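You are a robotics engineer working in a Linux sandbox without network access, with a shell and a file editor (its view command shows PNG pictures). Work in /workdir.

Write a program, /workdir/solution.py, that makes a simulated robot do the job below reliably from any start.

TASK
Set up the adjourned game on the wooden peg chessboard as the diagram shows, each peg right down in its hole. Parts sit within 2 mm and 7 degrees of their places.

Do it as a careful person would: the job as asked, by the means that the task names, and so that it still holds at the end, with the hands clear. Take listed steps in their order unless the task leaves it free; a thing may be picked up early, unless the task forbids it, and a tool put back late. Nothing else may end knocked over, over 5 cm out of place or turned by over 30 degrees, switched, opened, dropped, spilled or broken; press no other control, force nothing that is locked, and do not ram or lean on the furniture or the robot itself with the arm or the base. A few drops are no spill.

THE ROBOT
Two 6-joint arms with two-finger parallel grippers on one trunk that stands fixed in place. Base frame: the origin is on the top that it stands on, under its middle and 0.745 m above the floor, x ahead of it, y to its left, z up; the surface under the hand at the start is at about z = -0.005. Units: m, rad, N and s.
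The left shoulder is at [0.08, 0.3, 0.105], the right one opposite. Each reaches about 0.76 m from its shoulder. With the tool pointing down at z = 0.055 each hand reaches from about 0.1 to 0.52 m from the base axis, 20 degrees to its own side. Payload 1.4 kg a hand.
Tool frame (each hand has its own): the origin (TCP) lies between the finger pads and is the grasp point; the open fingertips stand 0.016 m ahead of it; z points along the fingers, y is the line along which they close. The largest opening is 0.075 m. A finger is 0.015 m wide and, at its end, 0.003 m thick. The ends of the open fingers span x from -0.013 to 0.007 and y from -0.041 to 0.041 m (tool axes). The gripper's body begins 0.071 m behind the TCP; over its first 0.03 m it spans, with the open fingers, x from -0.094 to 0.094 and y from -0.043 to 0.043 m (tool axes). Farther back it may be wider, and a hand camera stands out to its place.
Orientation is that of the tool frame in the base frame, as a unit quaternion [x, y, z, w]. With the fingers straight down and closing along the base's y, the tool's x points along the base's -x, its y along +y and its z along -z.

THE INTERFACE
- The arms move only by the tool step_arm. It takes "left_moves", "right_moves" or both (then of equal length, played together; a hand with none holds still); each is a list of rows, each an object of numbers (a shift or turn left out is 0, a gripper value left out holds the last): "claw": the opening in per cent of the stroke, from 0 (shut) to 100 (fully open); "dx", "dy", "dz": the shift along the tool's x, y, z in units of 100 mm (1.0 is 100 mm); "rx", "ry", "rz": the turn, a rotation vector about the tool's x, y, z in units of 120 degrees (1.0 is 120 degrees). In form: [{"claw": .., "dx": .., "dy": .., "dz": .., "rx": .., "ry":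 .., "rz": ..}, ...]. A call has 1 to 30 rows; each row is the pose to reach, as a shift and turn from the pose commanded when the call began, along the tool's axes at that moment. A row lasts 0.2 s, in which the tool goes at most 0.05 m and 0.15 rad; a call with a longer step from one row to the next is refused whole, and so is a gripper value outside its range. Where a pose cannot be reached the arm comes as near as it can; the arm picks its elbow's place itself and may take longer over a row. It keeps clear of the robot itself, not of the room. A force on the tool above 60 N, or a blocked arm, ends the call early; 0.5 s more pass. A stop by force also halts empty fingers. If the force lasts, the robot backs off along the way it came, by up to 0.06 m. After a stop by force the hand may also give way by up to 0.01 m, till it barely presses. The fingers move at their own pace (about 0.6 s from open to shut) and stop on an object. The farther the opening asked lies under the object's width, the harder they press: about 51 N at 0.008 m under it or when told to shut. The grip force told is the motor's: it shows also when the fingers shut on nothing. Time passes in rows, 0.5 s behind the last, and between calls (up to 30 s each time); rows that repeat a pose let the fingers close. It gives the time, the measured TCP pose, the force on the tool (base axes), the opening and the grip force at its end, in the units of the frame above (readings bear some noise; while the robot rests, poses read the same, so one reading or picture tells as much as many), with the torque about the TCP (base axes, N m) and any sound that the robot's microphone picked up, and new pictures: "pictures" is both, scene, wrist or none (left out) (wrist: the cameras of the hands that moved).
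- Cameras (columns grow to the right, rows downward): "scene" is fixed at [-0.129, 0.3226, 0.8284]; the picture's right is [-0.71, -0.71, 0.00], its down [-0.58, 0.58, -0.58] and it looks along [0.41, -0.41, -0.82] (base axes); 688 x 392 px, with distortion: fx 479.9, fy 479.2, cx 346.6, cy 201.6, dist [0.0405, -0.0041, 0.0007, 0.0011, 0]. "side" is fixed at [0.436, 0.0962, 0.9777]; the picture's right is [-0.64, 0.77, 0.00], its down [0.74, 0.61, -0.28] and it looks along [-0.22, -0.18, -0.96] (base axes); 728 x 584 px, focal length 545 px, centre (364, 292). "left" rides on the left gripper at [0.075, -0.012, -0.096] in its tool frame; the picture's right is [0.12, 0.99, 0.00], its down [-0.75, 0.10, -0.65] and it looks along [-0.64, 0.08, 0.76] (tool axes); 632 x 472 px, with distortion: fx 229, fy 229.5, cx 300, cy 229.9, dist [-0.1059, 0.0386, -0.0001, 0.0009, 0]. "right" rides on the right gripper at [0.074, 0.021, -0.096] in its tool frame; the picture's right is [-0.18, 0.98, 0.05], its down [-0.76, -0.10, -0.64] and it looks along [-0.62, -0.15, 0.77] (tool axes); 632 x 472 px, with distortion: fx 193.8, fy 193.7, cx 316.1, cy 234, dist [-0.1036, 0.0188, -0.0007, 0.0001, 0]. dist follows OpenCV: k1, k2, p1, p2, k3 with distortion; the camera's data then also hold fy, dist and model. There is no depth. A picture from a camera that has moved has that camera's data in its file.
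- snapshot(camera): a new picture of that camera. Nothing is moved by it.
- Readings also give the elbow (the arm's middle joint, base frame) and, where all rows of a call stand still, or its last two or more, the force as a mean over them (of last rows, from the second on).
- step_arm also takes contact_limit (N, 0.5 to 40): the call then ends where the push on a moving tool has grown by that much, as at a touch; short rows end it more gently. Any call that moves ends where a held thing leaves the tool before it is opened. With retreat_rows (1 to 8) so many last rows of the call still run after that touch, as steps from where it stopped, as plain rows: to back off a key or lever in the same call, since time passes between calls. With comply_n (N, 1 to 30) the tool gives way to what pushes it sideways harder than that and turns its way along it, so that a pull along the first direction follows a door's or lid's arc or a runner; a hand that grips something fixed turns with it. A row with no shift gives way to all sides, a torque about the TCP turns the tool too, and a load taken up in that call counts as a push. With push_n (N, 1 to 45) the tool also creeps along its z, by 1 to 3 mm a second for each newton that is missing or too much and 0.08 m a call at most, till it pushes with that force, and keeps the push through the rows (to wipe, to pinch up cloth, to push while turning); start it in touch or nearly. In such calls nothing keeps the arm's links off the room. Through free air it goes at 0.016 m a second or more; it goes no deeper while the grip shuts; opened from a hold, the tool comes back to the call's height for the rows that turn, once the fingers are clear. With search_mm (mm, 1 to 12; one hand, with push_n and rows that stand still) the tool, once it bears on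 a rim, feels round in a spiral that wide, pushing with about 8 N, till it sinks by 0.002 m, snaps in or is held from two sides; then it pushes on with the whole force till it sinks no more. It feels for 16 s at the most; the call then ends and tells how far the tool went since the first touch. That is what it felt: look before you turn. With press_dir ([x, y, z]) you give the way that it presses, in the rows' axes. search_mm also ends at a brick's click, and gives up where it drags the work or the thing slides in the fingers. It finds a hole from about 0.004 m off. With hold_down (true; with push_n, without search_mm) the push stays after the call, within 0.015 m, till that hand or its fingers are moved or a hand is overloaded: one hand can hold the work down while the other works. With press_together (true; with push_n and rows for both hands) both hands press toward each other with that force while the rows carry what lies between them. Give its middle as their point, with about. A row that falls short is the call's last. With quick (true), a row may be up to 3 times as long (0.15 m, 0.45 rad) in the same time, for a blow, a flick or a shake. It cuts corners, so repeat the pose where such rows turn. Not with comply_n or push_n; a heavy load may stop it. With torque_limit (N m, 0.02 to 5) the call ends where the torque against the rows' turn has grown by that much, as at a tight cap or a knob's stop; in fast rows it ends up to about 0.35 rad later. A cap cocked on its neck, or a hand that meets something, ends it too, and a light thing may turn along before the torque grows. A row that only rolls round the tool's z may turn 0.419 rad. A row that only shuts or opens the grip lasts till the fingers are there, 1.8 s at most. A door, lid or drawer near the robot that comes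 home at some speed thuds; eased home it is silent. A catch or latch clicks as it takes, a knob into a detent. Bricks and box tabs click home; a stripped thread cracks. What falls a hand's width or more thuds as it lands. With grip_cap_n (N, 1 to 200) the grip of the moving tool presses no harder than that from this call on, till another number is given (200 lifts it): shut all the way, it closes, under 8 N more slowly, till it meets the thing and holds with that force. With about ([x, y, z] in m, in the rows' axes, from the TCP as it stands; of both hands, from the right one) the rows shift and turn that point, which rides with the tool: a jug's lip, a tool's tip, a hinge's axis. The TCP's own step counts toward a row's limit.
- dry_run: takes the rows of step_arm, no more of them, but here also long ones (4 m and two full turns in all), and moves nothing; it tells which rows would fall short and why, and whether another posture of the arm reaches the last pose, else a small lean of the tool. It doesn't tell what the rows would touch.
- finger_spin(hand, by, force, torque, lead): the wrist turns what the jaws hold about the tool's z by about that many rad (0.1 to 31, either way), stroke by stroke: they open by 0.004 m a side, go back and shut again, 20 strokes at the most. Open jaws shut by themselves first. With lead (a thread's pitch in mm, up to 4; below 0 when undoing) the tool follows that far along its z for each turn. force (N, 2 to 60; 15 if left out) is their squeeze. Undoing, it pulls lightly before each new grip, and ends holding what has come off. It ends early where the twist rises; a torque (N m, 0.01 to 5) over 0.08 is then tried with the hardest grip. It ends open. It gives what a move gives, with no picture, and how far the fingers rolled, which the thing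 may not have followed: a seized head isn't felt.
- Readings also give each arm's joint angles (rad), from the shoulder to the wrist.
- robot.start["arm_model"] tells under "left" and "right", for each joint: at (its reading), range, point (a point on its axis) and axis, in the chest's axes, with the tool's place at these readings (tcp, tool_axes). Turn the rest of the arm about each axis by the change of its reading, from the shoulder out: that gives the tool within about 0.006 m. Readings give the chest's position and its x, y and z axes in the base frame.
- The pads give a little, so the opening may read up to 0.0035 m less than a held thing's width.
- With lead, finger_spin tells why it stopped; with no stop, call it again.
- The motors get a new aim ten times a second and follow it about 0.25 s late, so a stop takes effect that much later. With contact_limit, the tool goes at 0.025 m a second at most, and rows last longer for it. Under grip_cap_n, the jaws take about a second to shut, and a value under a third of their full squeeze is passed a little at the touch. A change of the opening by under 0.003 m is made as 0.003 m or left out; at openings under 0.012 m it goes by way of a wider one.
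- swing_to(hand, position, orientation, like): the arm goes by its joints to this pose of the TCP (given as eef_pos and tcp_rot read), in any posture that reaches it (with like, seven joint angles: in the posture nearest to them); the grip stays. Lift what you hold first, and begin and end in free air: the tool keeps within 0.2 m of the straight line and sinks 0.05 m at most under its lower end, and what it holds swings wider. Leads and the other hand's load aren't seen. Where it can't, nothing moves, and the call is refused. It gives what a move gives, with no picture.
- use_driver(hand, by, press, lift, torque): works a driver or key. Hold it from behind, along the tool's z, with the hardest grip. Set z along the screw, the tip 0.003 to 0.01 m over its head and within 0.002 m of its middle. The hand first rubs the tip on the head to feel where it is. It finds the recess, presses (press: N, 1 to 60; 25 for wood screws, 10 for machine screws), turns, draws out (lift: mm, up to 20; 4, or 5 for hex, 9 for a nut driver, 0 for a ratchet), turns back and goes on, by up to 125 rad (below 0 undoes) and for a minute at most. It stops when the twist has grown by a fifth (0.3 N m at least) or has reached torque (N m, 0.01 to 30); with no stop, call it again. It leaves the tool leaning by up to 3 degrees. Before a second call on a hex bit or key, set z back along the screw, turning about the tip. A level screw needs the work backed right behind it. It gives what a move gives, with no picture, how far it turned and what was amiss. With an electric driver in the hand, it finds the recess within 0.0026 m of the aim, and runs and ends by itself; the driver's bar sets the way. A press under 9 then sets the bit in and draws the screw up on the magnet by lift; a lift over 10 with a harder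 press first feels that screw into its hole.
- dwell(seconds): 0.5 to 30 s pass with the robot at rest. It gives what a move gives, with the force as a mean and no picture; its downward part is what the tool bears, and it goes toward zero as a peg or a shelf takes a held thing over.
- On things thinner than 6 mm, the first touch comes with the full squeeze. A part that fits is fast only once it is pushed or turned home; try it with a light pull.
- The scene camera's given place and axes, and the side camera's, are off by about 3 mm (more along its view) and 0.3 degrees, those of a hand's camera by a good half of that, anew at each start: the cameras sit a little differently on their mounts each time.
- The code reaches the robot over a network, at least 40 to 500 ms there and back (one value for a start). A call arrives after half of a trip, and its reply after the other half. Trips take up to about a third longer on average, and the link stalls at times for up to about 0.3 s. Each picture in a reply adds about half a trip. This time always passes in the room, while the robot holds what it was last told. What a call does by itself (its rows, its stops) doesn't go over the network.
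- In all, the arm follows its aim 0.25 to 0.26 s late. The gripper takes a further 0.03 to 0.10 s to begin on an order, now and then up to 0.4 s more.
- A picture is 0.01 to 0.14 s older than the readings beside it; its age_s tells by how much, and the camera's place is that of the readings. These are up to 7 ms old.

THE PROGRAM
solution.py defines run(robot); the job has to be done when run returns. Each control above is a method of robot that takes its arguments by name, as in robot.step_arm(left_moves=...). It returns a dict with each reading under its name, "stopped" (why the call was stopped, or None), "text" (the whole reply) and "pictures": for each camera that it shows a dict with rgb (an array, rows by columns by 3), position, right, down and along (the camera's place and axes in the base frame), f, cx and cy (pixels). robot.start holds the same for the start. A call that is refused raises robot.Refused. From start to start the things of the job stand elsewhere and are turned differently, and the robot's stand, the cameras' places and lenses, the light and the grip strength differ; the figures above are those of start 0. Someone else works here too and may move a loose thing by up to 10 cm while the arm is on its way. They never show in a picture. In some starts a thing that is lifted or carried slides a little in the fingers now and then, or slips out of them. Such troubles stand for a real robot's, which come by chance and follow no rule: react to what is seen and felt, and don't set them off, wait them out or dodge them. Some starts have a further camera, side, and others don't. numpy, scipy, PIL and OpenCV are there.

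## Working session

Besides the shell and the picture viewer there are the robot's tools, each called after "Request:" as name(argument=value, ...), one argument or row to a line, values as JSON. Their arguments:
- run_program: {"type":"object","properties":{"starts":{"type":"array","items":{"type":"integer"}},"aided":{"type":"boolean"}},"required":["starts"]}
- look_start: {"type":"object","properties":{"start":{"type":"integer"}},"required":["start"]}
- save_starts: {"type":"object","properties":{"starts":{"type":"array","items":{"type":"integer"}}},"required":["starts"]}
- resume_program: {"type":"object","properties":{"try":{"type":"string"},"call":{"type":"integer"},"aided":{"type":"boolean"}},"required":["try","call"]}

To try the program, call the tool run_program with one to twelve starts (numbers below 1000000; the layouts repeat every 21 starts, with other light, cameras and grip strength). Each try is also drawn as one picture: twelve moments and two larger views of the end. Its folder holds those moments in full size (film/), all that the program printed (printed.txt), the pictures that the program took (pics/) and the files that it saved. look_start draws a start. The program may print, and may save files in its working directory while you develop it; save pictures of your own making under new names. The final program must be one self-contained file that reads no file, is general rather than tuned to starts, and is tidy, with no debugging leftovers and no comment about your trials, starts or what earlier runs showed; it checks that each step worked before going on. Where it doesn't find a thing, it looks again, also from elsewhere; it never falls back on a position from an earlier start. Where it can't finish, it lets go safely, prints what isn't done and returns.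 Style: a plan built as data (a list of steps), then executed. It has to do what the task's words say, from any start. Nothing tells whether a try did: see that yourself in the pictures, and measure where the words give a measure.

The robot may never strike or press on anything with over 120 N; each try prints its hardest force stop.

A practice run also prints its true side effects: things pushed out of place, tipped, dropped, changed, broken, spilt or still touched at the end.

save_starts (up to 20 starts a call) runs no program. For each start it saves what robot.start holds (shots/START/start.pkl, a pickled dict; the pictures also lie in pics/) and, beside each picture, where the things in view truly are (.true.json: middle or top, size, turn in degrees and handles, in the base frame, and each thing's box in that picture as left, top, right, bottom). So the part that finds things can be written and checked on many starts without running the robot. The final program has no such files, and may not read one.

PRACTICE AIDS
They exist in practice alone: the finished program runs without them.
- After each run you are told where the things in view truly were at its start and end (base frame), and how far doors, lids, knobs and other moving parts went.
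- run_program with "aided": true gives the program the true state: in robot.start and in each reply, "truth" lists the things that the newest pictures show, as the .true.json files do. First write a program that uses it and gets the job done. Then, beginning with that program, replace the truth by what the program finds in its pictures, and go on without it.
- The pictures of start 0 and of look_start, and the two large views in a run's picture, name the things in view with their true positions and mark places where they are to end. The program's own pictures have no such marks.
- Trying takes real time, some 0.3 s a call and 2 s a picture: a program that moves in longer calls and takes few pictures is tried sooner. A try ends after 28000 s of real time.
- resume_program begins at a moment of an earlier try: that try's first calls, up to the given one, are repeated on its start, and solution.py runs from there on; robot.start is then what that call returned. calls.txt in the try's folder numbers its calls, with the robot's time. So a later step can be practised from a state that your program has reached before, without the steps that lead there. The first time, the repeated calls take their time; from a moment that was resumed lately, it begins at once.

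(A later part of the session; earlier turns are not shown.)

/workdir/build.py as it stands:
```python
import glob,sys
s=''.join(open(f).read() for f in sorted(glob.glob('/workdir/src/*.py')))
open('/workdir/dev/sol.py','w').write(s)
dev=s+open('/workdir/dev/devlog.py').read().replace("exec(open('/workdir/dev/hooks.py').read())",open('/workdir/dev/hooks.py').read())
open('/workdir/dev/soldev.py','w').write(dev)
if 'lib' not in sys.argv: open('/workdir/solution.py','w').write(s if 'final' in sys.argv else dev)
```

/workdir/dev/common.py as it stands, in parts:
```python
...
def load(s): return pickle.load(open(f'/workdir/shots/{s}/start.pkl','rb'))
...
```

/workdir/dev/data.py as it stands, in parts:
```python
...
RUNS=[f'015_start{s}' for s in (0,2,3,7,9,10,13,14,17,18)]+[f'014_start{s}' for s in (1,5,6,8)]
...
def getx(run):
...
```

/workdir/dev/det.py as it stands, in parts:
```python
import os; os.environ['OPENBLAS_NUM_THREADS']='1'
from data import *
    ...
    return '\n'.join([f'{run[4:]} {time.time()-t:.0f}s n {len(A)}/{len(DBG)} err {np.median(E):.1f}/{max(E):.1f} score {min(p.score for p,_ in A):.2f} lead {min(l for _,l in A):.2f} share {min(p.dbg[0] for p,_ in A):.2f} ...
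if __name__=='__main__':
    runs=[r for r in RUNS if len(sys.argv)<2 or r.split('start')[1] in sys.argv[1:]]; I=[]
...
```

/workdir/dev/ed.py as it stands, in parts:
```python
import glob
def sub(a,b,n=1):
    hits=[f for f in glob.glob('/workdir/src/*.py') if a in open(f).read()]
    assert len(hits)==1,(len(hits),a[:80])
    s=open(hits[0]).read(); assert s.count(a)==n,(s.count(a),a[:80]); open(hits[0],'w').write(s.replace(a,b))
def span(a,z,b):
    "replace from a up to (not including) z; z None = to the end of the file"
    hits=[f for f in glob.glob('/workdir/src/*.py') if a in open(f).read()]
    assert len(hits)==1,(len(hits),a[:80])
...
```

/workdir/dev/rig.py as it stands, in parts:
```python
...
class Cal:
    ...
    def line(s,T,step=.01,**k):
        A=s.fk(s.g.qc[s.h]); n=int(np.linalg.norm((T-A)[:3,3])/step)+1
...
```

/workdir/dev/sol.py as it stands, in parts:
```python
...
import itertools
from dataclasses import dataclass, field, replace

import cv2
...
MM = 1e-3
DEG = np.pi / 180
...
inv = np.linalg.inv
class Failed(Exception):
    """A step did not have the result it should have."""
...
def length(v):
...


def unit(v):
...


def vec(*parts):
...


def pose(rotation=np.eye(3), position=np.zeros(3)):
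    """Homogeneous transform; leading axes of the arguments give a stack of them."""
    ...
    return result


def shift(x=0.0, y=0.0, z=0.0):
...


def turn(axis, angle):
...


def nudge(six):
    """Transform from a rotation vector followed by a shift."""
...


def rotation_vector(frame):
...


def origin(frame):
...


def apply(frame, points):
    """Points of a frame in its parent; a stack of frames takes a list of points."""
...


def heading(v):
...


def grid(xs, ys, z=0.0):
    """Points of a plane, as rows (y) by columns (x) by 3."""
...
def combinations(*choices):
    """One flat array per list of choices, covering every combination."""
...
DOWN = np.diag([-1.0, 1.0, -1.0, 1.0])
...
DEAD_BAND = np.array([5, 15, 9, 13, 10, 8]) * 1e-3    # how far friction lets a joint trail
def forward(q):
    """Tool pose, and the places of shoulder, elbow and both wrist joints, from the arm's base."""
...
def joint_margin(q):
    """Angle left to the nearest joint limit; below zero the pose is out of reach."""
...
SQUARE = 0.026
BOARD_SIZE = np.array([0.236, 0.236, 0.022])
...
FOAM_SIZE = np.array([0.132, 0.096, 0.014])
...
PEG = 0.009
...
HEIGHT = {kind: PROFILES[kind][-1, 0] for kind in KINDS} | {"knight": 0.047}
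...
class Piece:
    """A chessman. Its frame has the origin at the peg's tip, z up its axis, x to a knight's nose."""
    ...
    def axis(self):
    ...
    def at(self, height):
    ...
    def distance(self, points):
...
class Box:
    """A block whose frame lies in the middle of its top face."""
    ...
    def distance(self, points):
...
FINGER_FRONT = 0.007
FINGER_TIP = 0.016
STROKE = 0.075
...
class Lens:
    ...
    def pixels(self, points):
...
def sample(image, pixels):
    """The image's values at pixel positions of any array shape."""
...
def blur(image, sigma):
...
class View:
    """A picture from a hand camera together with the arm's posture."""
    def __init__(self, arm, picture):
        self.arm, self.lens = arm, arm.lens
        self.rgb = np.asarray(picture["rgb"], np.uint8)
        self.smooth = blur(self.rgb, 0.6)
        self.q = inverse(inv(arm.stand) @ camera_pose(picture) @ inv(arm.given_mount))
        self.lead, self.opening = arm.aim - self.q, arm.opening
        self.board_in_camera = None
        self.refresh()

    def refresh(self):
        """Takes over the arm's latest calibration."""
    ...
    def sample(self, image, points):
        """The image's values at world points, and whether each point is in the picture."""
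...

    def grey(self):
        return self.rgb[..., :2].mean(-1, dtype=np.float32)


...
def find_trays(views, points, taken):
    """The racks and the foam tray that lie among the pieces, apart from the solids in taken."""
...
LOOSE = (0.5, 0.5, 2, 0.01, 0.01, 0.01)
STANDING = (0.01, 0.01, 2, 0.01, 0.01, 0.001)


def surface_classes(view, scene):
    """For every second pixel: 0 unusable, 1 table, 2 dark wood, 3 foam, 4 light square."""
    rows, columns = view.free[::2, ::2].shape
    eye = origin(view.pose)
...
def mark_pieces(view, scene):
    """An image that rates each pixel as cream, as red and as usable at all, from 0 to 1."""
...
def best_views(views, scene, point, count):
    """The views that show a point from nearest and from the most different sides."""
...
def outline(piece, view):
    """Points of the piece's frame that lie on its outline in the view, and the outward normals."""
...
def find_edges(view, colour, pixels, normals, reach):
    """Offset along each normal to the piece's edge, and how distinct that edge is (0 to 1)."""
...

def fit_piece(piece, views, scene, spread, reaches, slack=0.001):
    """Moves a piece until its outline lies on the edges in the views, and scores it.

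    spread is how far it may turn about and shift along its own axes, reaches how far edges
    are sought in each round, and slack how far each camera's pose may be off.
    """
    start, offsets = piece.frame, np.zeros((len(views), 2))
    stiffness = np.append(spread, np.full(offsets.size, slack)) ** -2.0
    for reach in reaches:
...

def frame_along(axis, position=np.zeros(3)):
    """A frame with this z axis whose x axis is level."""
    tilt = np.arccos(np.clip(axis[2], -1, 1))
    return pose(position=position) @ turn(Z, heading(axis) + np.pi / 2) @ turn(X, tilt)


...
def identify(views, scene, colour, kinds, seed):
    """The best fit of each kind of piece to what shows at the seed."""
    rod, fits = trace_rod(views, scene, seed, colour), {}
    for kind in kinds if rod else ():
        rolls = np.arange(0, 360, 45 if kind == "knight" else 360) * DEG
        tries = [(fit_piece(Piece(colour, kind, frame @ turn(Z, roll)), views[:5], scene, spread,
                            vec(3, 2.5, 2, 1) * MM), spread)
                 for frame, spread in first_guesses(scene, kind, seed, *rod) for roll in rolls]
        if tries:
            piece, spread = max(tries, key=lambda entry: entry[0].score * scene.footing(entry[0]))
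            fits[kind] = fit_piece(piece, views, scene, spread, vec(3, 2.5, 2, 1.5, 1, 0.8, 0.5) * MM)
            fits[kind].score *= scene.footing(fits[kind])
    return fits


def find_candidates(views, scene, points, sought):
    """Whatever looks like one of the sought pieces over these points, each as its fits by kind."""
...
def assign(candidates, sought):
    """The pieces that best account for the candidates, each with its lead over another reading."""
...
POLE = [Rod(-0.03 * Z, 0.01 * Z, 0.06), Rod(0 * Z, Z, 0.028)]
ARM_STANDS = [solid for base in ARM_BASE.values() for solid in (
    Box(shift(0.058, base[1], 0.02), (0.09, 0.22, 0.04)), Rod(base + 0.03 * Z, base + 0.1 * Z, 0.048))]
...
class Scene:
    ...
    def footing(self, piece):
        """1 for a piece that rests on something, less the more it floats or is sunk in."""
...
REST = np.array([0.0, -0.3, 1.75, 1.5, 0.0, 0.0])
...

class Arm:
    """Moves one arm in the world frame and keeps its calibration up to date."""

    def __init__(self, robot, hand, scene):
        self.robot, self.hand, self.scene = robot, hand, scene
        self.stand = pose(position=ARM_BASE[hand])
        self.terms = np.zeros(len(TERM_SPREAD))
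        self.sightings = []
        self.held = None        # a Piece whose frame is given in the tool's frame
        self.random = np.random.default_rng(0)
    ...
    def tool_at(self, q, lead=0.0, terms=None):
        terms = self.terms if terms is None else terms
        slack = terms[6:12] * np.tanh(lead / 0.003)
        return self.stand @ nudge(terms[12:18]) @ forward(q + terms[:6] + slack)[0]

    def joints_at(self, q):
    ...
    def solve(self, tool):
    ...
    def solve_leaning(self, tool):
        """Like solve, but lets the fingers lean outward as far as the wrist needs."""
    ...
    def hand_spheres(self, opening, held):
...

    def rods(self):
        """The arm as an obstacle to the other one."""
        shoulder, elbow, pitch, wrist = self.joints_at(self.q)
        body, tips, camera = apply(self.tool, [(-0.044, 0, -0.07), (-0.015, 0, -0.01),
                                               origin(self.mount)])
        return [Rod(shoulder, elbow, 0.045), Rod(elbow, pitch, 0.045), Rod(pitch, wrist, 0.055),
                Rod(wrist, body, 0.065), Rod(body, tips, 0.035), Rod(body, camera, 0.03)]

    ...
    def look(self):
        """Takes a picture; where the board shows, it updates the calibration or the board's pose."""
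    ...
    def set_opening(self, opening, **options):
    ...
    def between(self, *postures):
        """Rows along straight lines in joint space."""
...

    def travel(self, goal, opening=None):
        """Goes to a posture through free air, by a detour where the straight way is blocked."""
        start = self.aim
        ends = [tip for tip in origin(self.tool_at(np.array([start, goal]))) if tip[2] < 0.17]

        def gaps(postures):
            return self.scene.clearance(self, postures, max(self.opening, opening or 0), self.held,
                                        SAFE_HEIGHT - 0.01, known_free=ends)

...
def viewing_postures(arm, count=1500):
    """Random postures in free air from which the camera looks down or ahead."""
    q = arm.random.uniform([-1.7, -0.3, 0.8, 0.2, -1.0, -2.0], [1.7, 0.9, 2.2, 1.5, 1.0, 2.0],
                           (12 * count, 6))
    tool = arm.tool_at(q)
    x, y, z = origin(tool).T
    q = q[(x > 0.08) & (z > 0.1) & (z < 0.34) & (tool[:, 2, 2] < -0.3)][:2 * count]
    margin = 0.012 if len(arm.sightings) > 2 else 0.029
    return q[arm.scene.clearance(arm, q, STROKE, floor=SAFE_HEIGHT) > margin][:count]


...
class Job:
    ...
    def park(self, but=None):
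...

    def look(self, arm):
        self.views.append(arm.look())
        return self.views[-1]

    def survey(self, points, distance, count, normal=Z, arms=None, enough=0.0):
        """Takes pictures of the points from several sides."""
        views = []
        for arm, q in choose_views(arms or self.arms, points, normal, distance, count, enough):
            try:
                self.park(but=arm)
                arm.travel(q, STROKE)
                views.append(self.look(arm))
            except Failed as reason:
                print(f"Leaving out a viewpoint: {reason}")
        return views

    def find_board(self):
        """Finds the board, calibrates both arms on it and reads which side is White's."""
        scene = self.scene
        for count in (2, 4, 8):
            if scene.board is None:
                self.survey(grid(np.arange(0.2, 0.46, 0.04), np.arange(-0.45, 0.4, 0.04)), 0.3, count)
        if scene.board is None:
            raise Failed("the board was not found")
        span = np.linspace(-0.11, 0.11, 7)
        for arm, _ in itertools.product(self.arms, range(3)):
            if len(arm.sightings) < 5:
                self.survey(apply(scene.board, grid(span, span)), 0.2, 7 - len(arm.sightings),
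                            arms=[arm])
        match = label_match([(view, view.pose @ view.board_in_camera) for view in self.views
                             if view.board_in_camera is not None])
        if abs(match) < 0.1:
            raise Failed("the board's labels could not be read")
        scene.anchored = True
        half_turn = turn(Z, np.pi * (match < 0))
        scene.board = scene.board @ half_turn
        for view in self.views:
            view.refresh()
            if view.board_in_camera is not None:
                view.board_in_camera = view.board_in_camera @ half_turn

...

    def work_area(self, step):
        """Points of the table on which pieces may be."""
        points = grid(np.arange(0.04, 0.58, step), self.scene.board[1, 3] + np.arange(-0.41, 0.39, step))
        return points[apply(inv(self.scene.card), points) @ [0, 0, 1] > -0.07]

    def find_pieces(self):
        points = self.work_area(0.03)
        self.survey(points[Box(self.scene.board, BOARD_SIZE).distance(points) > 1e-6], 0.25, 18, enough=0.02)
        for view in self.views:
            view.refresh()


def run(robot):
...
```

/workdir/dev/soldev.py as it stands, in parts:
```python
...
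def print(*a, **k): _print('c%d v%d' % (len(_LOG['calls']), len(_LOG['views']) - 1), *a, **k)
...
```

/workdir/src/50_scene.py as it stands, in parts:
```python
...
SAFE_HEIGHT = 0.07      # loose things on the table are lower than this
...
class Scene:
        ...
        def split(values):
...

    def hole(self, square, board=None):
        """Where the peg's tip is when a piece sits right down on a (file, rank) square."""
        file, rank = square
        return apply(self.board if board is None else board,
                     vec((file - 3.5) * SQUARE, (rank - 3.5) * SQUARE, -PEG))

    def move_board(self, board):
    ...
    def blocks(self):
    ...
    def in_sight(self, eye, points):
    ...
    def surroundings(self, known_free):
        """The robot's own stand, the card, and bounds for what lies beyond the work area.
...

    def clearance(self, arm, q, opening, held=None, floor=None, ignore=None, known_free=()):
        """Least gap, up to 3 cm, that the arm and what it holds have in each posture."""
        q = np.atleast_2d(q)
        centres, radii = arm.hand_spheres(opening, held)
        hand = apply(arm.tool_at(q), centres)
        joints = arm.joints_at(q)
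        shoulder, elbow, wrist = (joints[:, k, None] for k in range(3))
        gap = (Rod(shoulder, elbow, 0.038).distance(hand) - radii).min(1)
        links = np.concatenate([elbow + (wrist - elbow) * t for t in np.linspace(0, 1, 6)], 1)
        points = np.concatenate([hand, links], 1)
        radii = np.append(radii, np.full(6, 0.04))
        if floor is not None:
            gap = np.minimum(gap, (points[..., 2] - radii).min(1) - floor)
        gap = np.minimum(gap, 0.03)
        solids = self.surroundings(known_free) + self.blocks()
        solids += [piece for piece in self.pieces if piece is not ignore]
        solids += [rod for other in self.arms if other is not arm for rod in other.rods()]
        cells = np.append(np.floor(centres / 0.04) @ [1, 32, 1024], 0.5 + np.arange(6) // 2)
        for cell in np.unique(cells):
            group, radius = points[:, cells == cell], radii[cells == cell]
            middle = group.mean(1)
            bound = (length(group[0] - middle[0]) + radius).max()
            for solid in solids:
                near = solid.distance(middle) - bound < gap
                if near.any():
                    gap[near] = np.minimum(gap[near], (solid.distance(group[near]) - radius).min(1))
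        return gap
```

```bash
cd /workdir/dev && python - <<'E'
from ed import *
sub("from dataclasses import dataclass, field, replace\n","from collections import Counter\nfrom dataclasses import dataclass, replace\nfrom functools import cached_property\n")
sub("        self.smooth = blur(self.rgb, 0.6)\n","")
sub('''    def grey(self):''','''    @cached_property
    def smooth(self):
        return blur(self.rgb, 0.6)

    @cached_property
    def marks(self):
        return mark_pieces(self, self.arm.scene)

    def grey(self):''')
span("def fit_piece(","def frame_along(",'''def fit_piece(piece, views, scene, spread, reaches=THOROUGH, about=None, slack=0.001):
    """Moves a piece until its outline lies on the edges in the views, and scores it.

    spread is how far it may turn about and shift along its own axes, or those of the frame
    about. reaches is how far edges are sought in each round, slack how far a camera may be off.
    """
    start = frame = piece.frame if about is None else about
    within, offsets = inv(frame) @ piece.frame, np.zeros((len(views), 2))
    stiffness = np.append(spread, np.full(offsets.size, slack)) ** -2.0
    for reach in reaches:
        moved = inv(start) @ frame
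        matrix = np.diag(stiffness)
        pull = -stiffness * np.concatenate([rotation_vector(moved), origin(moved), offsets.ravel()])
        matches = []
        for k, view in enumerate(views):
            points, normals = outline(piece, view)
            points, local = apply(within, points), inv(view.pose) @ frame
            scale = view.lens.focal[0] / length(origin(local))
            pixels, *probes = view.lens.pixels(apply(local, points + np.eye(4)[:, None, 1:] * 1e-5))
            slopes = ((probes - pixels) * normals).sum(-1).T / 1e-5
            slopes = np.hstack([np.cross(points, slopes), slopes, normals * scale])
            pixels += offsets[k] * scale
            seen = (sample(view.free, pixels + normals) > 0) \\
                & scene.in_sight(origin(view.pose), apply(frame, points))
            tolerance = np.hypot(reach * scale, 0.8)
            errors, strength = find_edges(view, piece.colour, pixels, normals, tolerance)
            weights = seen * strength ** 2 / (2 * tolerance ** 2 + 1.5 * errors ** 2)
            own = np.r_[:6, 6 + 2 * k:8 + 2 * k]
            matrix[np.ix_(own, own)] += slopes.T * weights @ slopes
            pull[own] += slopes.T * weights @ errors
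            matches.extend((strength * np.exp(-(errors / np.hypot(0.0005 * scale, 0.6)) ** 2))[seen])
        change = 1.3 * np.linalg.solve(matrix, pull)
        frame = frame @ nudge(change[:6])
        offsets += change[6:].reshape(-1, 2)
        piece = replace(piece, frame=frame @ within, score=np.sum(matches) / (len(matches) + 10))
    return piece


''')
sub("STANDING = (0.01, 0.01, 2, 0.01, 0.01, 0.001)\n","""STANDING = (0.01, 0.01, 2, 0.01, 0.01, 0.001)
LEVEL = (0.01, 0.01, 0.2, 0.01, 0.01, 0.0005)       # in upright axes through its middle
PINCHED = (0.02, 0.1, 0.05, 0.002, 0.001, 0.001)    # in the tool's axes
QUICK = vec(3, 2.5, 2, 1) * MM
THOROUGH = vec(3, 2.5, 2, 1.5, 1, 0.8, 0.5) * MM
""")
sub('''spread,
                            vec(3, 2.5, 2, 1) * MM), spread)''','spread, QUICK), spread)')
sub(", vec(3, 2.5, 2, 1.5, 1, 0.8, 0.5) * MM)",")")
sub('''        slack = terms[6:12] * np.tanh(lead / 0.003)
        return self.stand @ nudge(terms[12:18]) @ forward(q + terms[:6] + slack)[0]
''','''        return self.stand @ nudge(terms[12:18]) @ forward(q + terms[:6] + backlash(terms, lead))[0]
''')
sub('''class Arm:
''','''def backlash(terms, lead):
    """How far the joints are from their readings when the command is ahead by lead."""
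    return terms[6:12] * np.tanh(lead / 0.003)


class Arm:
''')
sub('''    def travel(self, goal''','''    def line(self, target, step=0.008):
        """Moves the tool straight to a pose, each joint sent ahead by what friction holds back."""
        start = self.tool
        move = inv(start) @ target
        move = np.append(rotation_vector(move), origin(move))
        count = 1 + int(max(length(move[:3]) / 0.08, length(move[3:]) / step))
        path = np.array([self.solve_leaning(start @ nudge(move * (k + 1) / count)) for k in range(count)])
        way, lead = path[-1] - self.solve(start), (self.aim - self.q) / DEAD_BAND
        ahead = np.sign(way) * np.clip(np.sign(way) * lead, 0.8, 1.6)
        lead = DEAD_BAND * np.where(abs(way) > 0.0007, ahead, np.clip(lead, -0.5, 0.5))
        self.play(self.between(self.aim, *(path + lead - backlash(self.terms, lead))))

    def settle(self, target, back=Z, tolerance=0.0008):
        """Closes in on a pose from the side back, anew until the tool is in line with it."""
        for attempt in range(6):
            if attempt:
                self.line(pose(position=0.012 * back) @ target)
            self.line(pose(position=0.006 * back) @ target)
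            self.line(target)
            miss = length(np.cross(origin(self.tool) - origin(target), back))
            if miss < tolerance * (1 + attempt / 4):
                return
        if miss > 0.004:
            raise Failed(f"the {self.hand} hand is held off its way")

    def raised(self, tool):
        """The pose straight above from which the hand and its load pass over everything."""
        centres, radii = self.hand_spheres(self.opening, self.held)
        return shift(z=max(0, SAFE_HEIGHT + 0.02 - (apply(tool, centres)[:, 2] - radii).min())) @ tool

    def rise(self):
        self.line(self.raised(self.tool), 0.012)

    def travel(self, goal''')
sub('''        return apply(self.board if board is None else board,
                     vec((file - 3.5) * SQUARE, (rank - 3.5) * SQUARE, -PEG))
''','''        return self.board @ shift((file - 3.5) * SQUARE, (rank - 3.5) * SQUARE, -PEG)

    def seated(self, square):
        """The piece that sits right down in the square's hole, or None."""
        return next((piece for piece in self.pieces if piece.axis[2] > np.cos(8 * DEG)
                     and length(origin(piece.frame) - origin(self.hole(square))) < 0.003), None)
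''')
sub('''    def hole(self, square, board=None):
        """Where the peg's tip is when a piece sits right down on a (file, rank) square."""''','''    def hole(self, square):
        """The frame of a piece that sits right down on a (file, rank) square."""''')
sub("ignore=None, known_free=()):","ignore=None, known_free=(), alone=False):")
sub('''        solids += [rod for other in self.arms if other is not arm for rod in other.rods()]
''','''        solids += [rod for other in self.arms if other is not arm
                   for rod in other.rods(REST if alone else other.q)]
''')
sub('''    def rods(self):''','''    def rods(self, q):''')
sub("= self.joints_at(self.q)","= self.joints_at(q)")
sub("apply(self.tool, [(-0.044, 0, -0.07), (-0.015, 0, -0.01),\n                                               origin(self.mount)])","apply(self.tool_at(q), [(-0.044, 0, -0.07), (-0.015, 0, -0.01),\n                                                     origin(self.mount)])")
sub("arm.scene.clearance(arm, q, STROKE, floor=SAFE_HEIGHT)","arm.scene.clearance(arm, q, STROKE, floor=SAFE_HEIGHT, alone=True)")
E
cat > ../src/75_planning.py <<'E'


# ---------------------------------------------------------------- planning a move

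# Heights (mm) at which a piece is taken: by the body, and by the head where it is to swing.
GRIP_HEIGHTS = {"pawn": (28, 32), "rook": (37, 40), "knight": (33, 37), "bishop": (35, 41),
                "queen": (41, 51), "king": (43, 53)}
# Points (x, z in mm) of the pads that may meet it, each with a cost for being near their edge.
PAD_POINTS = [(-1, 7, 0), (-1, 10, 0.7), (2, 11, 2), (-4, 11, 2), (2.5, 12.5, 6), (-4, 12.5, 6)]
GRIP_WIDTH = 0.014
SWING_COST, STOPOVER_COST = 3, 10


@dataclass
class Grip:
    """How the fingers hold a piece. A slant below zero has the peg toward the hand's camera."""
    height: float
    slant: float
    pad: np.ndarray
    cost: float = 0.0
    swings: bool = False

    @property
    def tool(self):
        """The tool's pose in the piece's frame."""
        return shift(z=self.height) @ DOWN @ turn(Y, self.slant) @ pose(position=-self.pad)


def grips_for(kind):
    body, head = GRIP_HEIGHTS[kind]
    return [Grip(height * MM, slant * DEG, vec(x, 0, z) * MM, cost + (height == head and slant > -40),
                 height == head and slant <= -40 and z > 8)
            for height in (body, head) for x, z, cost in PAD_POINTS for slant in range(-120, 101, 10)]


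def pose_costs(arm, piece, tools, width):
    """The cost of having the hand at each pose, and the opening that it has best there."""
    q = arm.solve(tools)
    margin = np.minimum(joint_margin(q), joint_margin(arm.solve(shift(z=0.025) @ tools)) + 0.02)
    costs, openings = np.full(len(tools), np.inf), np.zeros(len(tools))
    usable = np.flatnonzero((margin > 0.04) & (tools[:, 2, 2] < -0.7) & (abs(tools[:, 2, 1]) < 0.45))
    reach = length(origin(tools) - origin(arm.stand))
    base = (np.maximum(0.15 - margin, 0) / 0.08) ** 2 + (np.maximum(reach - 0.35, 0) / 0.12) ** 2 \
        + ((tools[:, 2, 0] + 0.15) / 0.35) ** 2 + (tools[:, 2, 1] / 0.2) ** 2
    known_free = [other.middle for other in arm.scene.pieces]

    def gaps(poses, opening):
        return arm.scene.clearance(arm, arm.solve(poses), opening, floor=0, ignore=piece,
                                   known_free=known_free, alone=True) if len(poses) else np.zeros(0)

    for play in (0.007, 0.004, 0.002, 0.001):
        opening = width + 2 * play
        gap = gaps(shift(z=0.006) @ tools[usable], opening)
        tight = gap < 0.0055
        gap[tight] -= gaps(tools[usable[tight]], opening) < -0.001
        cost = base[usable] + ((0.007 - np.minimum(gap, play)) / 0.002) ** 2
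        better = (gap > -0.001) & (cost < costs[usable])
        costs[usable[better]], openings[usable[better]] = cost[better], opening
        usable = usable[gap < play * 0.6]
    return costs, openings


@dataclass
class Stance:
    """A pose of the hand at which a piece is taken or let go, and the piece's frame there."""
    cost: float
    tool: np.ndarray
    opening: float
    frame: np.ndarray


def best_stances(arm, piece, frames, holds, width=GRIP_WIDTH, extra=0.0):
    """For each hold (the tool in the piece's frame), the best stance among the piece's frames."""
    tools = frames @ np.array(holds)[:, None]
    costs, openings = (column.reshape(len(holds), -1)
                       for column in pose_costs(arm, piece, tools.reshape(-1, 4, 4), width))
    costs += extra
    return [Stance(costs[best], tools[best], openings[best], frames[best[1]])
            for best in enumerate(costs.argmin(1))]


def pick_stances(arm, piece, holds):
    if piece.kind != "knight":
        frames = frame_along(piece.axis, origin(piece.frame)) @ turn(Z, np.arange(0, 360, 6) * DEG)
        return best_stances(arm, piece, frames, holds)
    turns = np.array([0, -8, 8, 180, 172, 188])
    cheeks, edges = (best_stances(arm, piece, piece.frame @ turn(Z, (turns + quarter) * DEG), holds,
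                                  width, cost + (turns % 180 > 0))
                     for quarter, width, cost in ((0, 0.011, 0), (90, 0.019, 4)))
    return [min(pair, key=lambda stance: stance.cost) for pair in zip(cheeks, edges)]


def put_stances(arm, piece, places, holds, width=GRIP_WIDTH):
    frames = np.reshape(places, (-1, 1, 4, 4)) @ turn(Z, np.arange(0, 360, 10) * DEG)
    return best_stances(arm, piece, frames.reshape(-1, 4, 4), holds, width)


def stopovers(scene, piece, giver, taker):
    """Free places where one arm can leave a piece and the next can take it up well."""
    head, pad = GRIP_HEIGHTS[piece.kind][1] * MM, vec(-1, 0, 10) * MM
    others = [other for other in scene.pieces if other is not piece]
    if piece.upright:
        places = scene.hole(combinations(range(8), range(8)))
        slants, solids, room = (-20, -20), others, 0.022
    else:
        x, y, yaw = combinations(np.arange(0.13, 0.45, 0.02), np.arange(-0.34, 0.3, 0.02),
                                 np.arange(0, 360, 30) * DEG)
        places = shift(x, scene.board[1, 3] + y, 0.0085) @ turn(Z, yaw) @ turn(X, 94 * DEG) \
            @ shift(z=-0.03)
        slants, room = (90, -90), 0.04
        solids = others + scene.blocks() + scene.surroundings([])
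    gap = np.min([solid.distance(apply(places, [0.03 * Z])[:, 0]) for solid in solids], 0)
    places, gap = places[gap > room], gap[gap > room]
    costs = 3 * np.maximum(1.5 - gap / room, 0)
    for arm, slant in zip((giver, taker), slants):
        tools = places[:, None] @ turn(Z, np.arange(0, 360, 30) * DEG) @ Grip(head, slant * DEG, pad).tool
        costs += pose_costs(arm, piece, tools.reshape(-1, 4, 4), GRIP_WIDTH)[0].reshape(-1, 12).min(1)
    return places[[k for k in np.argsort(costs)[:3] if np.isfinite(costs[k])]]


@dataclass
class Move:
    """One arm takes a piece, perhaps has it swung to another slant, and puts it at one of places."""
    cost: float
    arm: Arm
    piece: Piece
    grip: Grip
    pick: Stance
    swing_to: float | None
    places: np.ndarray


def moves_to(arm, piece, grips, picks, places, extra=0.0):
    """Every way for an arm to bring the piece to one of the places."""
    usable = [(grip, pick) for grip, pick in zip(grips, picks) if np.isfinite(pick.cost)]
    if not usable or not len(places):
        return []
    puts = put_stances(arm, piece, places, [grip.tool for grip, _ in usable])
    moves = [Move(extra + grip.cost + pick.cost + put.cost, arm, piece, grip, pick, None, places)
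             for (grip, pick), put in zip(usable, puts)]
    grip, pick = min(usable, key=lambda pair: (not pair[0].swings, pair[0].cost + pair[1].cost))
    if grip.swings:
        slants = np.array([-25, -15, -5]) * DEG
        puts = put_stances(arm, piece, places, [replace(grip, slant=slant).tool for slant in slants])
        moves += [Move(extra + grip.cost + pick.cost + SWING_COST + put.cost, arm, piece, grip, pick,
                       slant, places) for slant, put in zip(slants, puts)]
    return moves


def plan_move(scene, piece, square):
    """The best move that brings a piece to its square, or to a stopover on the way; else None."""
    grips, hole = grips_for(piece.kind), scene.hole(square)[None]
    picks = {arm: pick_stances(arm, piece, [grip.tool for grip in grips]) for arm in scene.arms}
    moves = [move for arm in scene.arms for move in moves_to(arm, piece, grips, picks[arm], hole)]
    hanging = Grip(GRIP_HEIGHTS[piece.kind][1] * MM, -20 * DEG, 0.01 * Z).tool
    for giver, taker in itertools.product(scene.arms, repeat=2):
        extra = STOPOVER_COST + put_stances(taker, piece, hole, [hanging])[0].cost
        if all(extra + min(pick.cost for pick in picks[giver]) < move.cost for move in moves):
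            moves += moves_to(giver, piece, grips, picks[giver], stopovers(scene, piece, giver, taker),
                              extra)
    return min((move for move in moves if np.isfinite(move.cost)), key=lambda move: move.cost, default=None)
E
cd .. && python build.py lib && cd dev && cat >> data.py <<'E'
POS={('abcdefgh'.index(s[1]),int(s[2])-1):(c,dict(K='king',Q='queen',R='rook',B='bishop',N='knight',P='pawn')[s[0]]) for c,l in(('cream','Kg1 Qd3 Re1 Bb3 Ne5 Pa4 Pf2 Ph3'),('red','Kh8 Qc7 Rf8 Bc5 Nf6 Pa6 Pg7 Ph5')) for s in l.split()}
def getp(run):
    sc,V=getx(run); sc.pieces=[Piece(*p) for p in pickle.load(open(f'/workdir/runs/{run}/pieces.pkl','rb'))]; return sc,V
E
cat > pl.py <<'E'
import os; os.environ['OPENBLAS_NUM_THREADS']='1'
from data import *
import sys
from multiprocessing import Pool
def one(run):
    sc,V=getp(run); t=time.time(); sq=list(POS); out=[]
    r,c=linear_sum_assignment([[length(p.middle-origin(sc.hole(s)))**2+9*(POS[s]!=(p.colour,p.kind)) for s in sq] for p in sc.pieces])
    for i,j in sorted(zip(r,c),key=lambda a:(not sc.pieces[a[0]].upright,HEIGHT[sc.pieces[a[0]].kind])):
        p=sc.pieces[i]; s=p.colour[0]+p.kind[:2]
        for _ in range(3):
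            m=plan_move(sc,p,sq[j])
            if m is None: s+=':NONE'; break
            s+=':%s%.0f'%(m.arm.hand[0].upper(),m.cost)+('s' if m.swing_to is not None else '')+('(p%.0f g%.0f o%.0f)'%(m.pick.cost,m.grip.cost,m.pick.opening*1e3) if m.pick.cost+m.grip.cost>5 else '')
            if length(origin(m.places[0])-origin(sc.hole(sq[j])))<1e-4: break
            p.frame=put_stances(m.arm,p,m.places,[(m.grip if m.swing_to is None else replace(m.grip,slant=m.swing_to)).tool])[0].frame
        p.frame=sc.hole(sq[j])
        if m is None or m.cost>4 or _: out.append(s)
    return f'{run[9:]} {time.time()-t:.0f}s '+' '.join(out)
if __name__=='__main__':
    for s in Pool(2).imap(one,[r for r in RUNS if len(sys.argv)<2 or r.split('start')[1] in sys.argv[1:]]): print(s)
E
python pl.py
```

```text
0 30s rpa:R5s rqu:L5s cki:L11s(p5 g2 o28) rki:R5s
2 30s rro:R5s cqu:L4s rqu:L5s cki:L10s(p4 g2 o28) rki:R6s
3 35s cqu:R5s rqu:R13s(p9 g1 o16) cki:L5s rki:R5s
7 39s rbi:R12:L4s rqu:R7s cki:R4s rki:R12:R5s
9 36s cbi:L10s(p5 g2 o28) cqu:L9s(p4 g2 o28) rqu:R12:L5s cki:L4s rki:R20s(p11 g6 o16)
10 26s cpa:L4 cro:L5s cqu:L6s rqu:R9s(p3 g2 o28) cki:L10s(p5 g1 o22) rki:R5s
13 29s cqu:L4s rqu:R9s(p4 g1 o28) cki:L8s rki:R11s(p5 g2 o28)
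14 33s cro:L5 cqu:R6s cki:L11:R4s rki:R11:R4s
17 45s cpa:R24(p11 g2 o18):R4s rpa:R8s rqu:R14:R5s cki:R4s rki:R30(p10 g6 o16):R4s
18 36s cpa:R5 cqu:L23(p10 g2 o16):R4s rqu:R5s cki:L6s rki:R27(p15 g1 o16):R4s
1 32s rkn:NONE cqu:R13s(p9 g1 o18) rqu:R11s(p2 g6 o28) cki:R4s rki:R5s
5 44s cqu:L12:R4s rqu:R4s cki:L18(p6 g1 o18):L5s rki:R31(p7 g6 o18):L4s
6 21s rpa:R5 rpa:R5 rkn:R5 cqu:R11s(p6 g2 o22) cki:R4s rki:R5s
8 33s cbi:L11:L4s cqu:L19(p1 g6 o28):L4s cki:L7s rki:R7s
```

```bash
cd /workdir/dev && cat > ../src/80_handling.py <<'E'


# ---------------------------------------------------------------- handling a piece

SWING_GRIP, FIRM_GRIP = 18, 35      # N
SEEN = 0.15                         # the least score of a piece that counts as seen


def pick_up(move):
    """Looks at the piece from just above, closes the fingers on it and lifts it."""
    arm, piece, scene, tool = move.arm, move.piece, move.arm.scene, move.pick.tool
    back = unit(Z - tool[2, 1] * tool[:3, 1])
    top = max(piece.at(HEIGHT[piece.kind])[2], piece.at(move.grip.height)[2] + 0.014)
    entry = pose(position=back * (top - tool[2, 3] + FINGER_TIP + 0.004))
    arm.travel(arm.solve_leaning(arm.raised(tool)), move.pick.opening)
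    arm.line(shift(z=0.015) @ entry @ tool, 0.012)
    planned = piece.frame
    seen = fit_piece(piece, [arm.look()], scene, LEVEL, about=pose(position=piece.middle), slack=1e-4)
    note("pick", piece, seen)
    if seen.score < max(SEEN, 0.45 * piece.score):
        raise Failed(f"the {piece} does not show where it was")
    tool = seen.frame @ inv(planned) @ tool
    if length(origin(tool) - origin(move.pick.tool)) > 0.008:
        raise Failed(f"the {piece} has moved")
    arm.settle(entry @ tool, back, max(0.0005, (move.pick.opening - GRIP_WIDTH) / 6))
    arm.settle(tool, back)
    for push in (0.003, 0.008):
        if arm.tool[2, 3] > tool[2, 3] + 0.0012:
            arm.line(pose(position=-push * back) @ tool)
    miss = origin(inv(arm.tool) @ tool)
    if miss[2] > 0.004:
        raise Failed(f"the fingers stopped {miss[2] / MM:.0f} mm short of the {piece}")
    arm.set_opening(0, grip_cap_n=FIRM_GRIP if move.swing_to is None else SWING_GRIP)
    note("grip", miss / MM, round(arm.opening / MM, 1))
    if arm.opening < 0.006:
        raise Failed(f"the fingers missed the {piece}")
    scene.pieces.remove(piece)
    arm.held = seen.moved(shift(miss[0], 0, miss[2]) @ inv(tool))
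    arm.line(shift(z=0.02) @ arm.tool)
    arm.rise()


def measure_held(arm, view, pivot, turns=(0,)):
    """Fits the held piece anew; it may have turned in the fingers by about one of turns."""
    about = view.tool @ pose(position=pivot)
    guesses = [arm.held.moved(about @ turn(Y, angle) @ pose(position=-pivot)) for angle in turns]
    seen = max((fit_piece(guess, [view], arm.scene, PINCHED, about=about, slack=1e-4)
                for guess in guesses), key=lambda piece: piece.score)
    note("held", guesses[0], seen, view)
    arm.held = seen.moved(inv(view.tool))


def swing(move):
    """Turns the piece peg down in the fingers by pushing its foot with the other hand."""
    holder = move.arm
    pusher = next(arm for arm in holder.scene.arms if arm is not holder)
    side = np.sign(holder.stand[1, 3])
    holder.travel(holder.solve(shift(0.25, 0, 0.19) @ turn(Z, -17 * DEG * side) @ DOWN
                               @ turn(Y, -10 * DEG) @ turn(X, 48 * DEG * side)))
    pivot = holder.held.at(move.grip.height)
    measure_held(holder, holder.look(), pivot)
    slant = np.arctan2(holder.held.axis[0], -holder.held.axis[2])
    foot, away = holder.held.at(0.012) - pivot, np.cross(holder.held.axis, Y)
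    facing = turn(Y, -135 * DEG) @ turn(X, -90 * DEG * side)

    def beside_foot(share, gap, drawn_back=0.004):
        contact = pivot + apply(turn(Y, share * (slant - move.swing_to)), foot + gap * away)
        return holder.tool @ pose(position=contact) @ facing @ shift(-FINGER_FRONT, 0, -drawn_back)

    pusher.travel(pusher.solve(beside_foot(0, 0.024, 0.07)), 0)
    try:
        pusher.line(beside_foot(0, 0.024))
        for share in (0.1, 0.4, 0.7, 1):
            pusher.line(beside_foot(share, 0.011), 0.003)
        pusher.line(beside_foot(1, 0.03))
    finally:
        pusher.line(pusher.tool @ shift(z=-0.06))
    holder.set_opening(0, grip_cap_n=FIRM_GRIP)
    pusher.look()
    pusher.travel(REST)
    measure_held(holder, holder.look(), pivot, slant - move.swing_to + vec(0, -12, 12, 25, 50, 75) * DEG)


def put_down(move):
    """Sets the held piece at the best of the move's places, presses it home and lets go."""
    arm, scene, board = move.arm, move.arm.scene, move.arm.scene.board
    stance = put_stances(arm, None, move.places, [inv(arm.held.frame)], arm.opening + 0.002)[0]
    if not np.isfinite(stance.cost):
        raise Failed(f"the {arm.held} cannot be put down as it is held")
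    arm.travel(arm.solve_leaning(arm.raised(stance.tool)))
    pivot, tool = arm.held.at(move.grip.height), stance.tool
    for _ in range(5):
        arm.line(shift(z=0.028) @ tool, 0.012)
        view = arm.look()
        measure_held(arm, view, pivot)
        here = scene.board if view.board_in_camera is None else view.pose @ view.board_in_camera
        place = here @ inv(board) @ stance.frame
        roll = inv(place) @ stance.tool @ arm.held.frame
        tool = place @ turn(Z, heading(roll[:3, 0])) @ inv(arm.held.frame)
        arm.settle(shift(z=PEG + 0.004) @ tool, tolerance=0.0007)
        note("hover", (origin(arm.tool) - origin(tool)) / MM, view.board_in_camera is not None)
        arm.line(shift(z=-0.002) @ tool, 0.004)
        note("down", (origin(arm.tool) - origin(tool)) / MM)
        if arm.tool[2, 3] < tool[2, 3] + 0.004:
            break
        sight = arm.held.moved(arm.tool).at(PEG) - origin(arm.tool @ arm.mount)
        sunk = sight * (tool[2, 3] + PEG - arm.tool[2, 3]) / sight[2]
        arm.held = arm.held.moved(inv(arm.tool) @ pose(position=sunk) @ arm.tool)
    else:
        raise Failed(f"the peg of the {arm.held} did not find its hole")
    arm.line(shift(z=-0.007) @ tool, 0.004)
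    note("press", (origin(arm.tool) - origin(tool)) / MM)
    piece, arm.held = replace(arm.held, frame=scene.board @ inv(here) @ tool @ arm.held.frame), None
    arm.line(arm.tool)
    arm.set_opening(stance.opening)
    arm.line(shift(z=0.02) @ arm.tool)
    arm.rise()
    scene.pieces.append(piece)
    seen = fit_piece(piece, [arm.look()], scene, LEVEL, about=pose(position=piece.middle), slack=1e-4)
    note("put", piece, seen)
    if seen.score < SEEN or length(seen.middle - piece.middle) > 0.003:
        raise Failed(f"the {piece} did not stay where it was put")
E
python - <<'E'
from ed import *
span("    def find_pieces(self):",None,'''    def missing(self):
        known = Counter((piece.colour, piece.kind) for piece in self.scene.pieces)
        return list((Counter(self.position.values()) - known).elements())

    def recheck(self, views):
        """Fits the known pieces to new views and forgets those that are gone."""
        scene = self.scene
        for piece in list(scene.pieces):
            near = best_views(views, scene, piece.at(PEG), 6)
            if len(near) >= 3:
                seen = fit_piece(piece, near, scene, LOOSE)
                note("check", piece, seen)
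                piece.frame, piece.score = seen.frame, seen.score
                if seen.score * scene.footing(seen) < 0.22:
                    scene.pieces.remove(piece)

    def take_stock(self, spot=None):
        """Finds where all pieces are now, looking round the spot first and everywhere if need be."""
        scene, views, self.views = self.scene, self.views, []
        for radius in [0.16] * (spot is not None) + [np.inf] * 2:
            points = self.work_area(0.03, spot, radius)
            points = points[apply(inv(scene.card), points)[..., 2] > -0.07]
            if np.isinf(radius):
                views += self.survey(points, 0.25, 18, enough=0.02)
            else:
                views += self.survey(points, 0.2, 6)
            for view in views:
                view.refresh()
            if np.isinf(radius):
                scene.trays = find_trays(views, self.work_area(0.0015, border=0.12),
                                         [Box(scene.board, BOARD_SIZE), *POLE, *ARM_STANDS])
            self.recheck(views)
            sought = self.missing()
            if sought:
                candidates = find_candidates(views, scene, self.work_area(0.003, spot, radius), sought)
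                found = assign(candidates, sought)
                note("found", found)
                scene.pieces += [piece for piece, lead in found if piece.score > 0.24 and lead > 0.05]
            if not self.missing():
                return

    def piece_for(self, square):
        """The loose piece that goes to this square; like pieces share out their squares by distance."""
        scene, wanted = self.scene, self.position[square]
        squares = [other for other in self.open_squares() if self.position[other] == wanted]
        done = [scene.seated(other) for other in self.position if other not in self.open_squares()]
        pieces = [piece for piece in scene.pieces if (piece.colour, piece.kind) == wanted and piece not in done]
        ways = [length(piece.middle - origin(scene.hole(other))) ** 2 for other in squares for piece in pieces]
        pairs = zip(*linear_sum_assignment(np.reshape(ways, (len(squares), len(pieces)))))
        return next((pieces[column] for row, column in pairs if squares[row] == square), None)

    def open_squares(self):
        return [square for square, wanted in self.position.items()
                if str(self.scene.seated(square)) != " ".join(wanted)]

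    def clear_hands(self):
        for arm in self.arms:
            if arm.opening < 0.006:
                arm.held = None
            if abs(arm.aim - REST).max() > 0.01:
                arm.rise()

    def fill(self, square):
        """Brings the right piece to a square, looking again and trying anew where a move fails."""
        for attempt in range(4):
            piece = self.piece_for(square)
            move = piece and plan_move(self.scene, piece, square)
            if not move:
                return
            note("move", move, square)
            try:
                self.park(but=move.arm)
                for action in (pick_up, put_down) if move.swing_to is None else (pick_up, swing, put_down):
                    action(move)
            except Failed as reason:
                print(f"Looking again: {reason}")
                self.clear_hands()
                self.take_stock(origin(move.arm.tool))


def run(robot):
    job = Job(robot)
    job.park()
    for step in (job.find_board, job.read_card, job.take_stock):
        step()
    for _ in range(2):
        def order(square):
            piece = job.piece_for(square)
            return not (piece and piece.upright), HEIGHT[job.position[square][1]], job.position[square][0]
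        for square in sorted(job.open_squares(), key=order):
            job.fill(square)
        job.take_stock(origin(job.scene.board))
        print("open", job.open_squares())
        if not job.open_squares():
            break
    job.park()
''')
span("    def work_area(self","    def missing(",'''    def work_area(self, step, spot=None, radius=np.inf, border=0.0):
        """A grid over the part of the table where pieces may be, within radius of the spot."""
        middle = np.zeros(2) if spot is None else spot[:2]
        low = np.maximum(middle - radius, (0.03, self.scene.board[1, 3] - 0.41))
        high = np.minimum(middle + radius, (0.6, self.scene.board[1, 3] + 0.39 + border))
        return grid(*(np.arange(*ends, step) for ends in zip(low, high)))

''')
sub('''    def look(self, arm):
        self.views.append(arm.look())
        return self.views[-1]

''','')
sub("views.append(self.look(arm))","views.append(arm.look())")
sub("                self.survey(grid(np.arange(0.2","                self.views += self.survey(grid(np.arange(0.2")
sub("                self.survey(apply(scene.board, grid(span, span)), 0.2, 7 - len(arm.sightings),\n                            arms=[arm])","                self.views += self.survey(apply(scene.board, grid(span, span)), 0.2,\n                                          7 - len(arm.sightings), arms=[arm])")
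E
cat > devlog.py <<'E'


# ==== dev logging (not part of the final program)
import pickle as _pickle, time as _time, traceback as _tb, sys as _sys, copy as _copy, os as _os
_LOG = dict(calls=[], views=[], events=[]); _G = dict(job=None, truth=[], base=0)
class _Rec:
    def __init__(s, r): s._r = r; s.start = r.start; s.Refused = r.Refused
    def __getattr__(s, n):
        def f(**k):
            try: r = getattr(s._r, n)(**k)
            except s.Refused as e: _LOG['calls'].append((n, k, str(e))); print('REFUSED', n, str(e)[:200]); raise
            _LOG['calls'].append((n, k, r))
            if r.get('truth') and n == 'snapshot': _G['truth'] = r['truth']
            t = r['text'].split('time_s')[0].strip()
            if n != 'snapshot' and t: print('  [robot]', t[:200])
            return r
        return f
_init, _refresh = View.__init__, View.refresh
def _vinit(s, *a):
    s.meta = dict(n=len(_LOG['views']), call=len(_LOG['calls']), tag=_sys._getframe(2).f_code.co_name, hand=a[0].hand, held=_pk(a[0].held), pieces=[_pk(p) for p in a[0].scene.pieces]); s.n = s.meta['n']
    _LOG['views'].append(s.meta); _init(s, *a)
def _vrefresh(s):
    _refresh(s); s.meta.update(pose=s.pose, tool=s.tool, q=s.q, lead=s.lead, opening=s.opening, board_in_camera=s.board_in_camera, terms=s.arm.terms, board=s.arm.scene.board)
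View.__init__, View.refresh = _vinit, _vrefresh
_pk = lambda p: p and (p.colour, p.kind, p.frame, p.score)
_print = print
def print(*a, **k): _print('c%d v%d' % (len(_LOG['calls']) + _G['base'], len(_LOG['views']) - 1), *a, **k)
np.set_printoptions(precision=1, suppress=True, linewidth=200)
def _terr(p):
    "error of a piece against the truth"
    for t in _G['truth']:
        if 'chessboard' in t['name']: _G['tb'] = t
    b, sc = _G.get('tb'), _G['job'].scene
    T = [t for t in _G['truth'] if t['name'].startswith(f'{p.colour} peg {p.kind}')]
    if not b or not T: return ''
    k = np.round((heading(sc.board[:3, 0]) - b['yaw'] * DEG) / (np.pi / 2)); W = sc.board @ turn(Z, -k * np.pi / 2) @ inv(shift(*b['centre'][:2], b['centre'][2] + .011) @ turn(Z, b['yaw'] * DEG))
    t = min(T, key=lambda t: length(apply(W, t['centre']) - p.middle))
    return f"err{(p.middle - apply(W, t['centre'])) / MM} tilt {np.degrees(np.arccos(min(1, p.axis[2]))):.0f}/{t['tilt']}"
def note(tag, *a):
    if tag in ('pick', 'put', 'check'):
        d = (a[1].middle - a[0].middle) / MM
        if tag != 'check' or a[1].score < .3 or length(d) > 1.5: print(' ', tag, a[0], 'score %.2f>%.2f' % (a[0].score, a[1].score), 'd', d, _terr(a[1]))
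    elif tag == 'held': print('  held score %.2f' % a[1].score, 'dtip', a[2].tool[:3, :3].T @ (a[1].at(0) - a[0].at(0)) / MM, 'w %.1f' % (a[2].opening / MM), _terr(a[1]))
    elif tag == 'found': print('found', ' '.join('%s%s:%.2f/%.2f' % (p.colour[0], p.kind[:2], p.score, l) for p, l in a[0]))
    elif tag == 'move':
        m = a[0]; print('MOVE', m.piece, 'abcdefgh'[a[1][0]] + str(a[1][1] + 1), m.arm.hand, 'cost %.1f' % m.cost, 'h%.0f slant%.0f' % (m.grip.height / MM, m.grip.slant / DEG), 'pad', m.grip.pad[::2] / MM, 'open %.0f' % (m.pick.opening / MM), 'swing' * (m.swing_to is not None), 'stopover' * (len(m.places) > 1), 'at', m.piece.middle / MM)
    else: print(' ', tag, *a)
_fill = Job.fill
def _sfill(s, sq):
    r = [a.robot for a in s.arms]
    for a in s.arms: a.robot = None
    st = dict(scene={k: v for k, v in vars(s.scene).items() if k not in ('arms', 'pieces', 'trays')}, trays=[(b.frame, b.size is FOAM_SIZE) for b in s.scene.trays], pieces=[_pk(p) for p in s.scene.pieces], position=s.position,
              arms=[{k: v for k, v in vars(a).items() if k in ('terms', 'sightings', 'aim', 'q', 'opening', 'motor_angles', 'given_mount', 'random')} for a in s.arms])
    for a, x in zip(s.arms, r): a.robot = x
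    _os.makedirs('ck', exist_ok=True); _pickle.dump(st, open('ck/%d.pkl' % (len(_LOG['calls']) + _G['base']), 'wb'))
    return _fill(s, sq)
Job.fill = _sfill
_jinit = Job.__init__
def _ji(s, r): _G['job'] = s; _jinit(s, r)
Job.__init__ = _ji
exec(open('/workdir/dev/hooks.py').read())
_run = run
def run(robot):
    t = _time.time(); c = _time.process_time()
    try: _run(_Rec(robot))
    finally:
        sc = _G['job'].scene
        _pickle.dump(dict(start=robot.start, calls=_LOG['calls'], views=_LOG['views'], board=sc.board, card=sc.card, trays=[(b.frame, b.size) for b in sc.trays], terms={a.hand: a.terms for a in sc.arms}), open('log.pkl', 'wb'))
        print('real %.0f cpu %.0f' % (_time.time() - t, _time.process_time() - c))
E
python - <<'E'
s=open('/workdir/dev/devlog.py').read()
s=s.replace("""def print(*a, **k): _print('c%d v%d' % (len(_LOG['calls']) + _G['base'], len(_LOG['views']) - 1), *a, **k)""","""def print(*a):
    a = ('c%d v%d' % (len(_LOG['calls']) + _G['base'], len(_LOG['views']) - 1), *a)
    with open('notes.txt', 'a') as f: _print(*a, file=f)
    if _sys._getframe(1).f_code.co_name != 'note': _print(*a)""")
open('/workdir/dev/devlog.py','w').write(s)
s=open('/workdir/build.py').read()
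s=s.replace("open('/workdir/dev/sol.py','w').write(s)\n","import re\nclean=re.sub(r'\\n *note\\(.*','',s)\nopen('/workdir/dev/sol.py','w').write(clean)\n").replace("write(s if 'final'","write(clean if 'final'")
open('/workdir/build.py','w').write(s)
E
cd .. && python build.py && python - <<'E'
import sys; sys.path.insert(0,'dev')
from sol import *
for s in (1,-1): print((turn(Y,-135*DEG)@turn(X,-90*DEG*s))[:3,:3].T.round(2))
E
df -h /workdir | tail -1; free -g | head -2
```

```text
[[-0.71  0.    0.71]
 [ 0.71  0.    0.71]
 [-0.    1.   -0.  ]]
[[-0.71  0.    0.71]
 [-0.71  0.   -0.71]
 [-0.   -1.   -0.  ]]
/dev/vda        252G  2.9G   79G   4% /
               total        used        free      shared  buff/cache   available
Mem:               3           0           3           0           0           3
```

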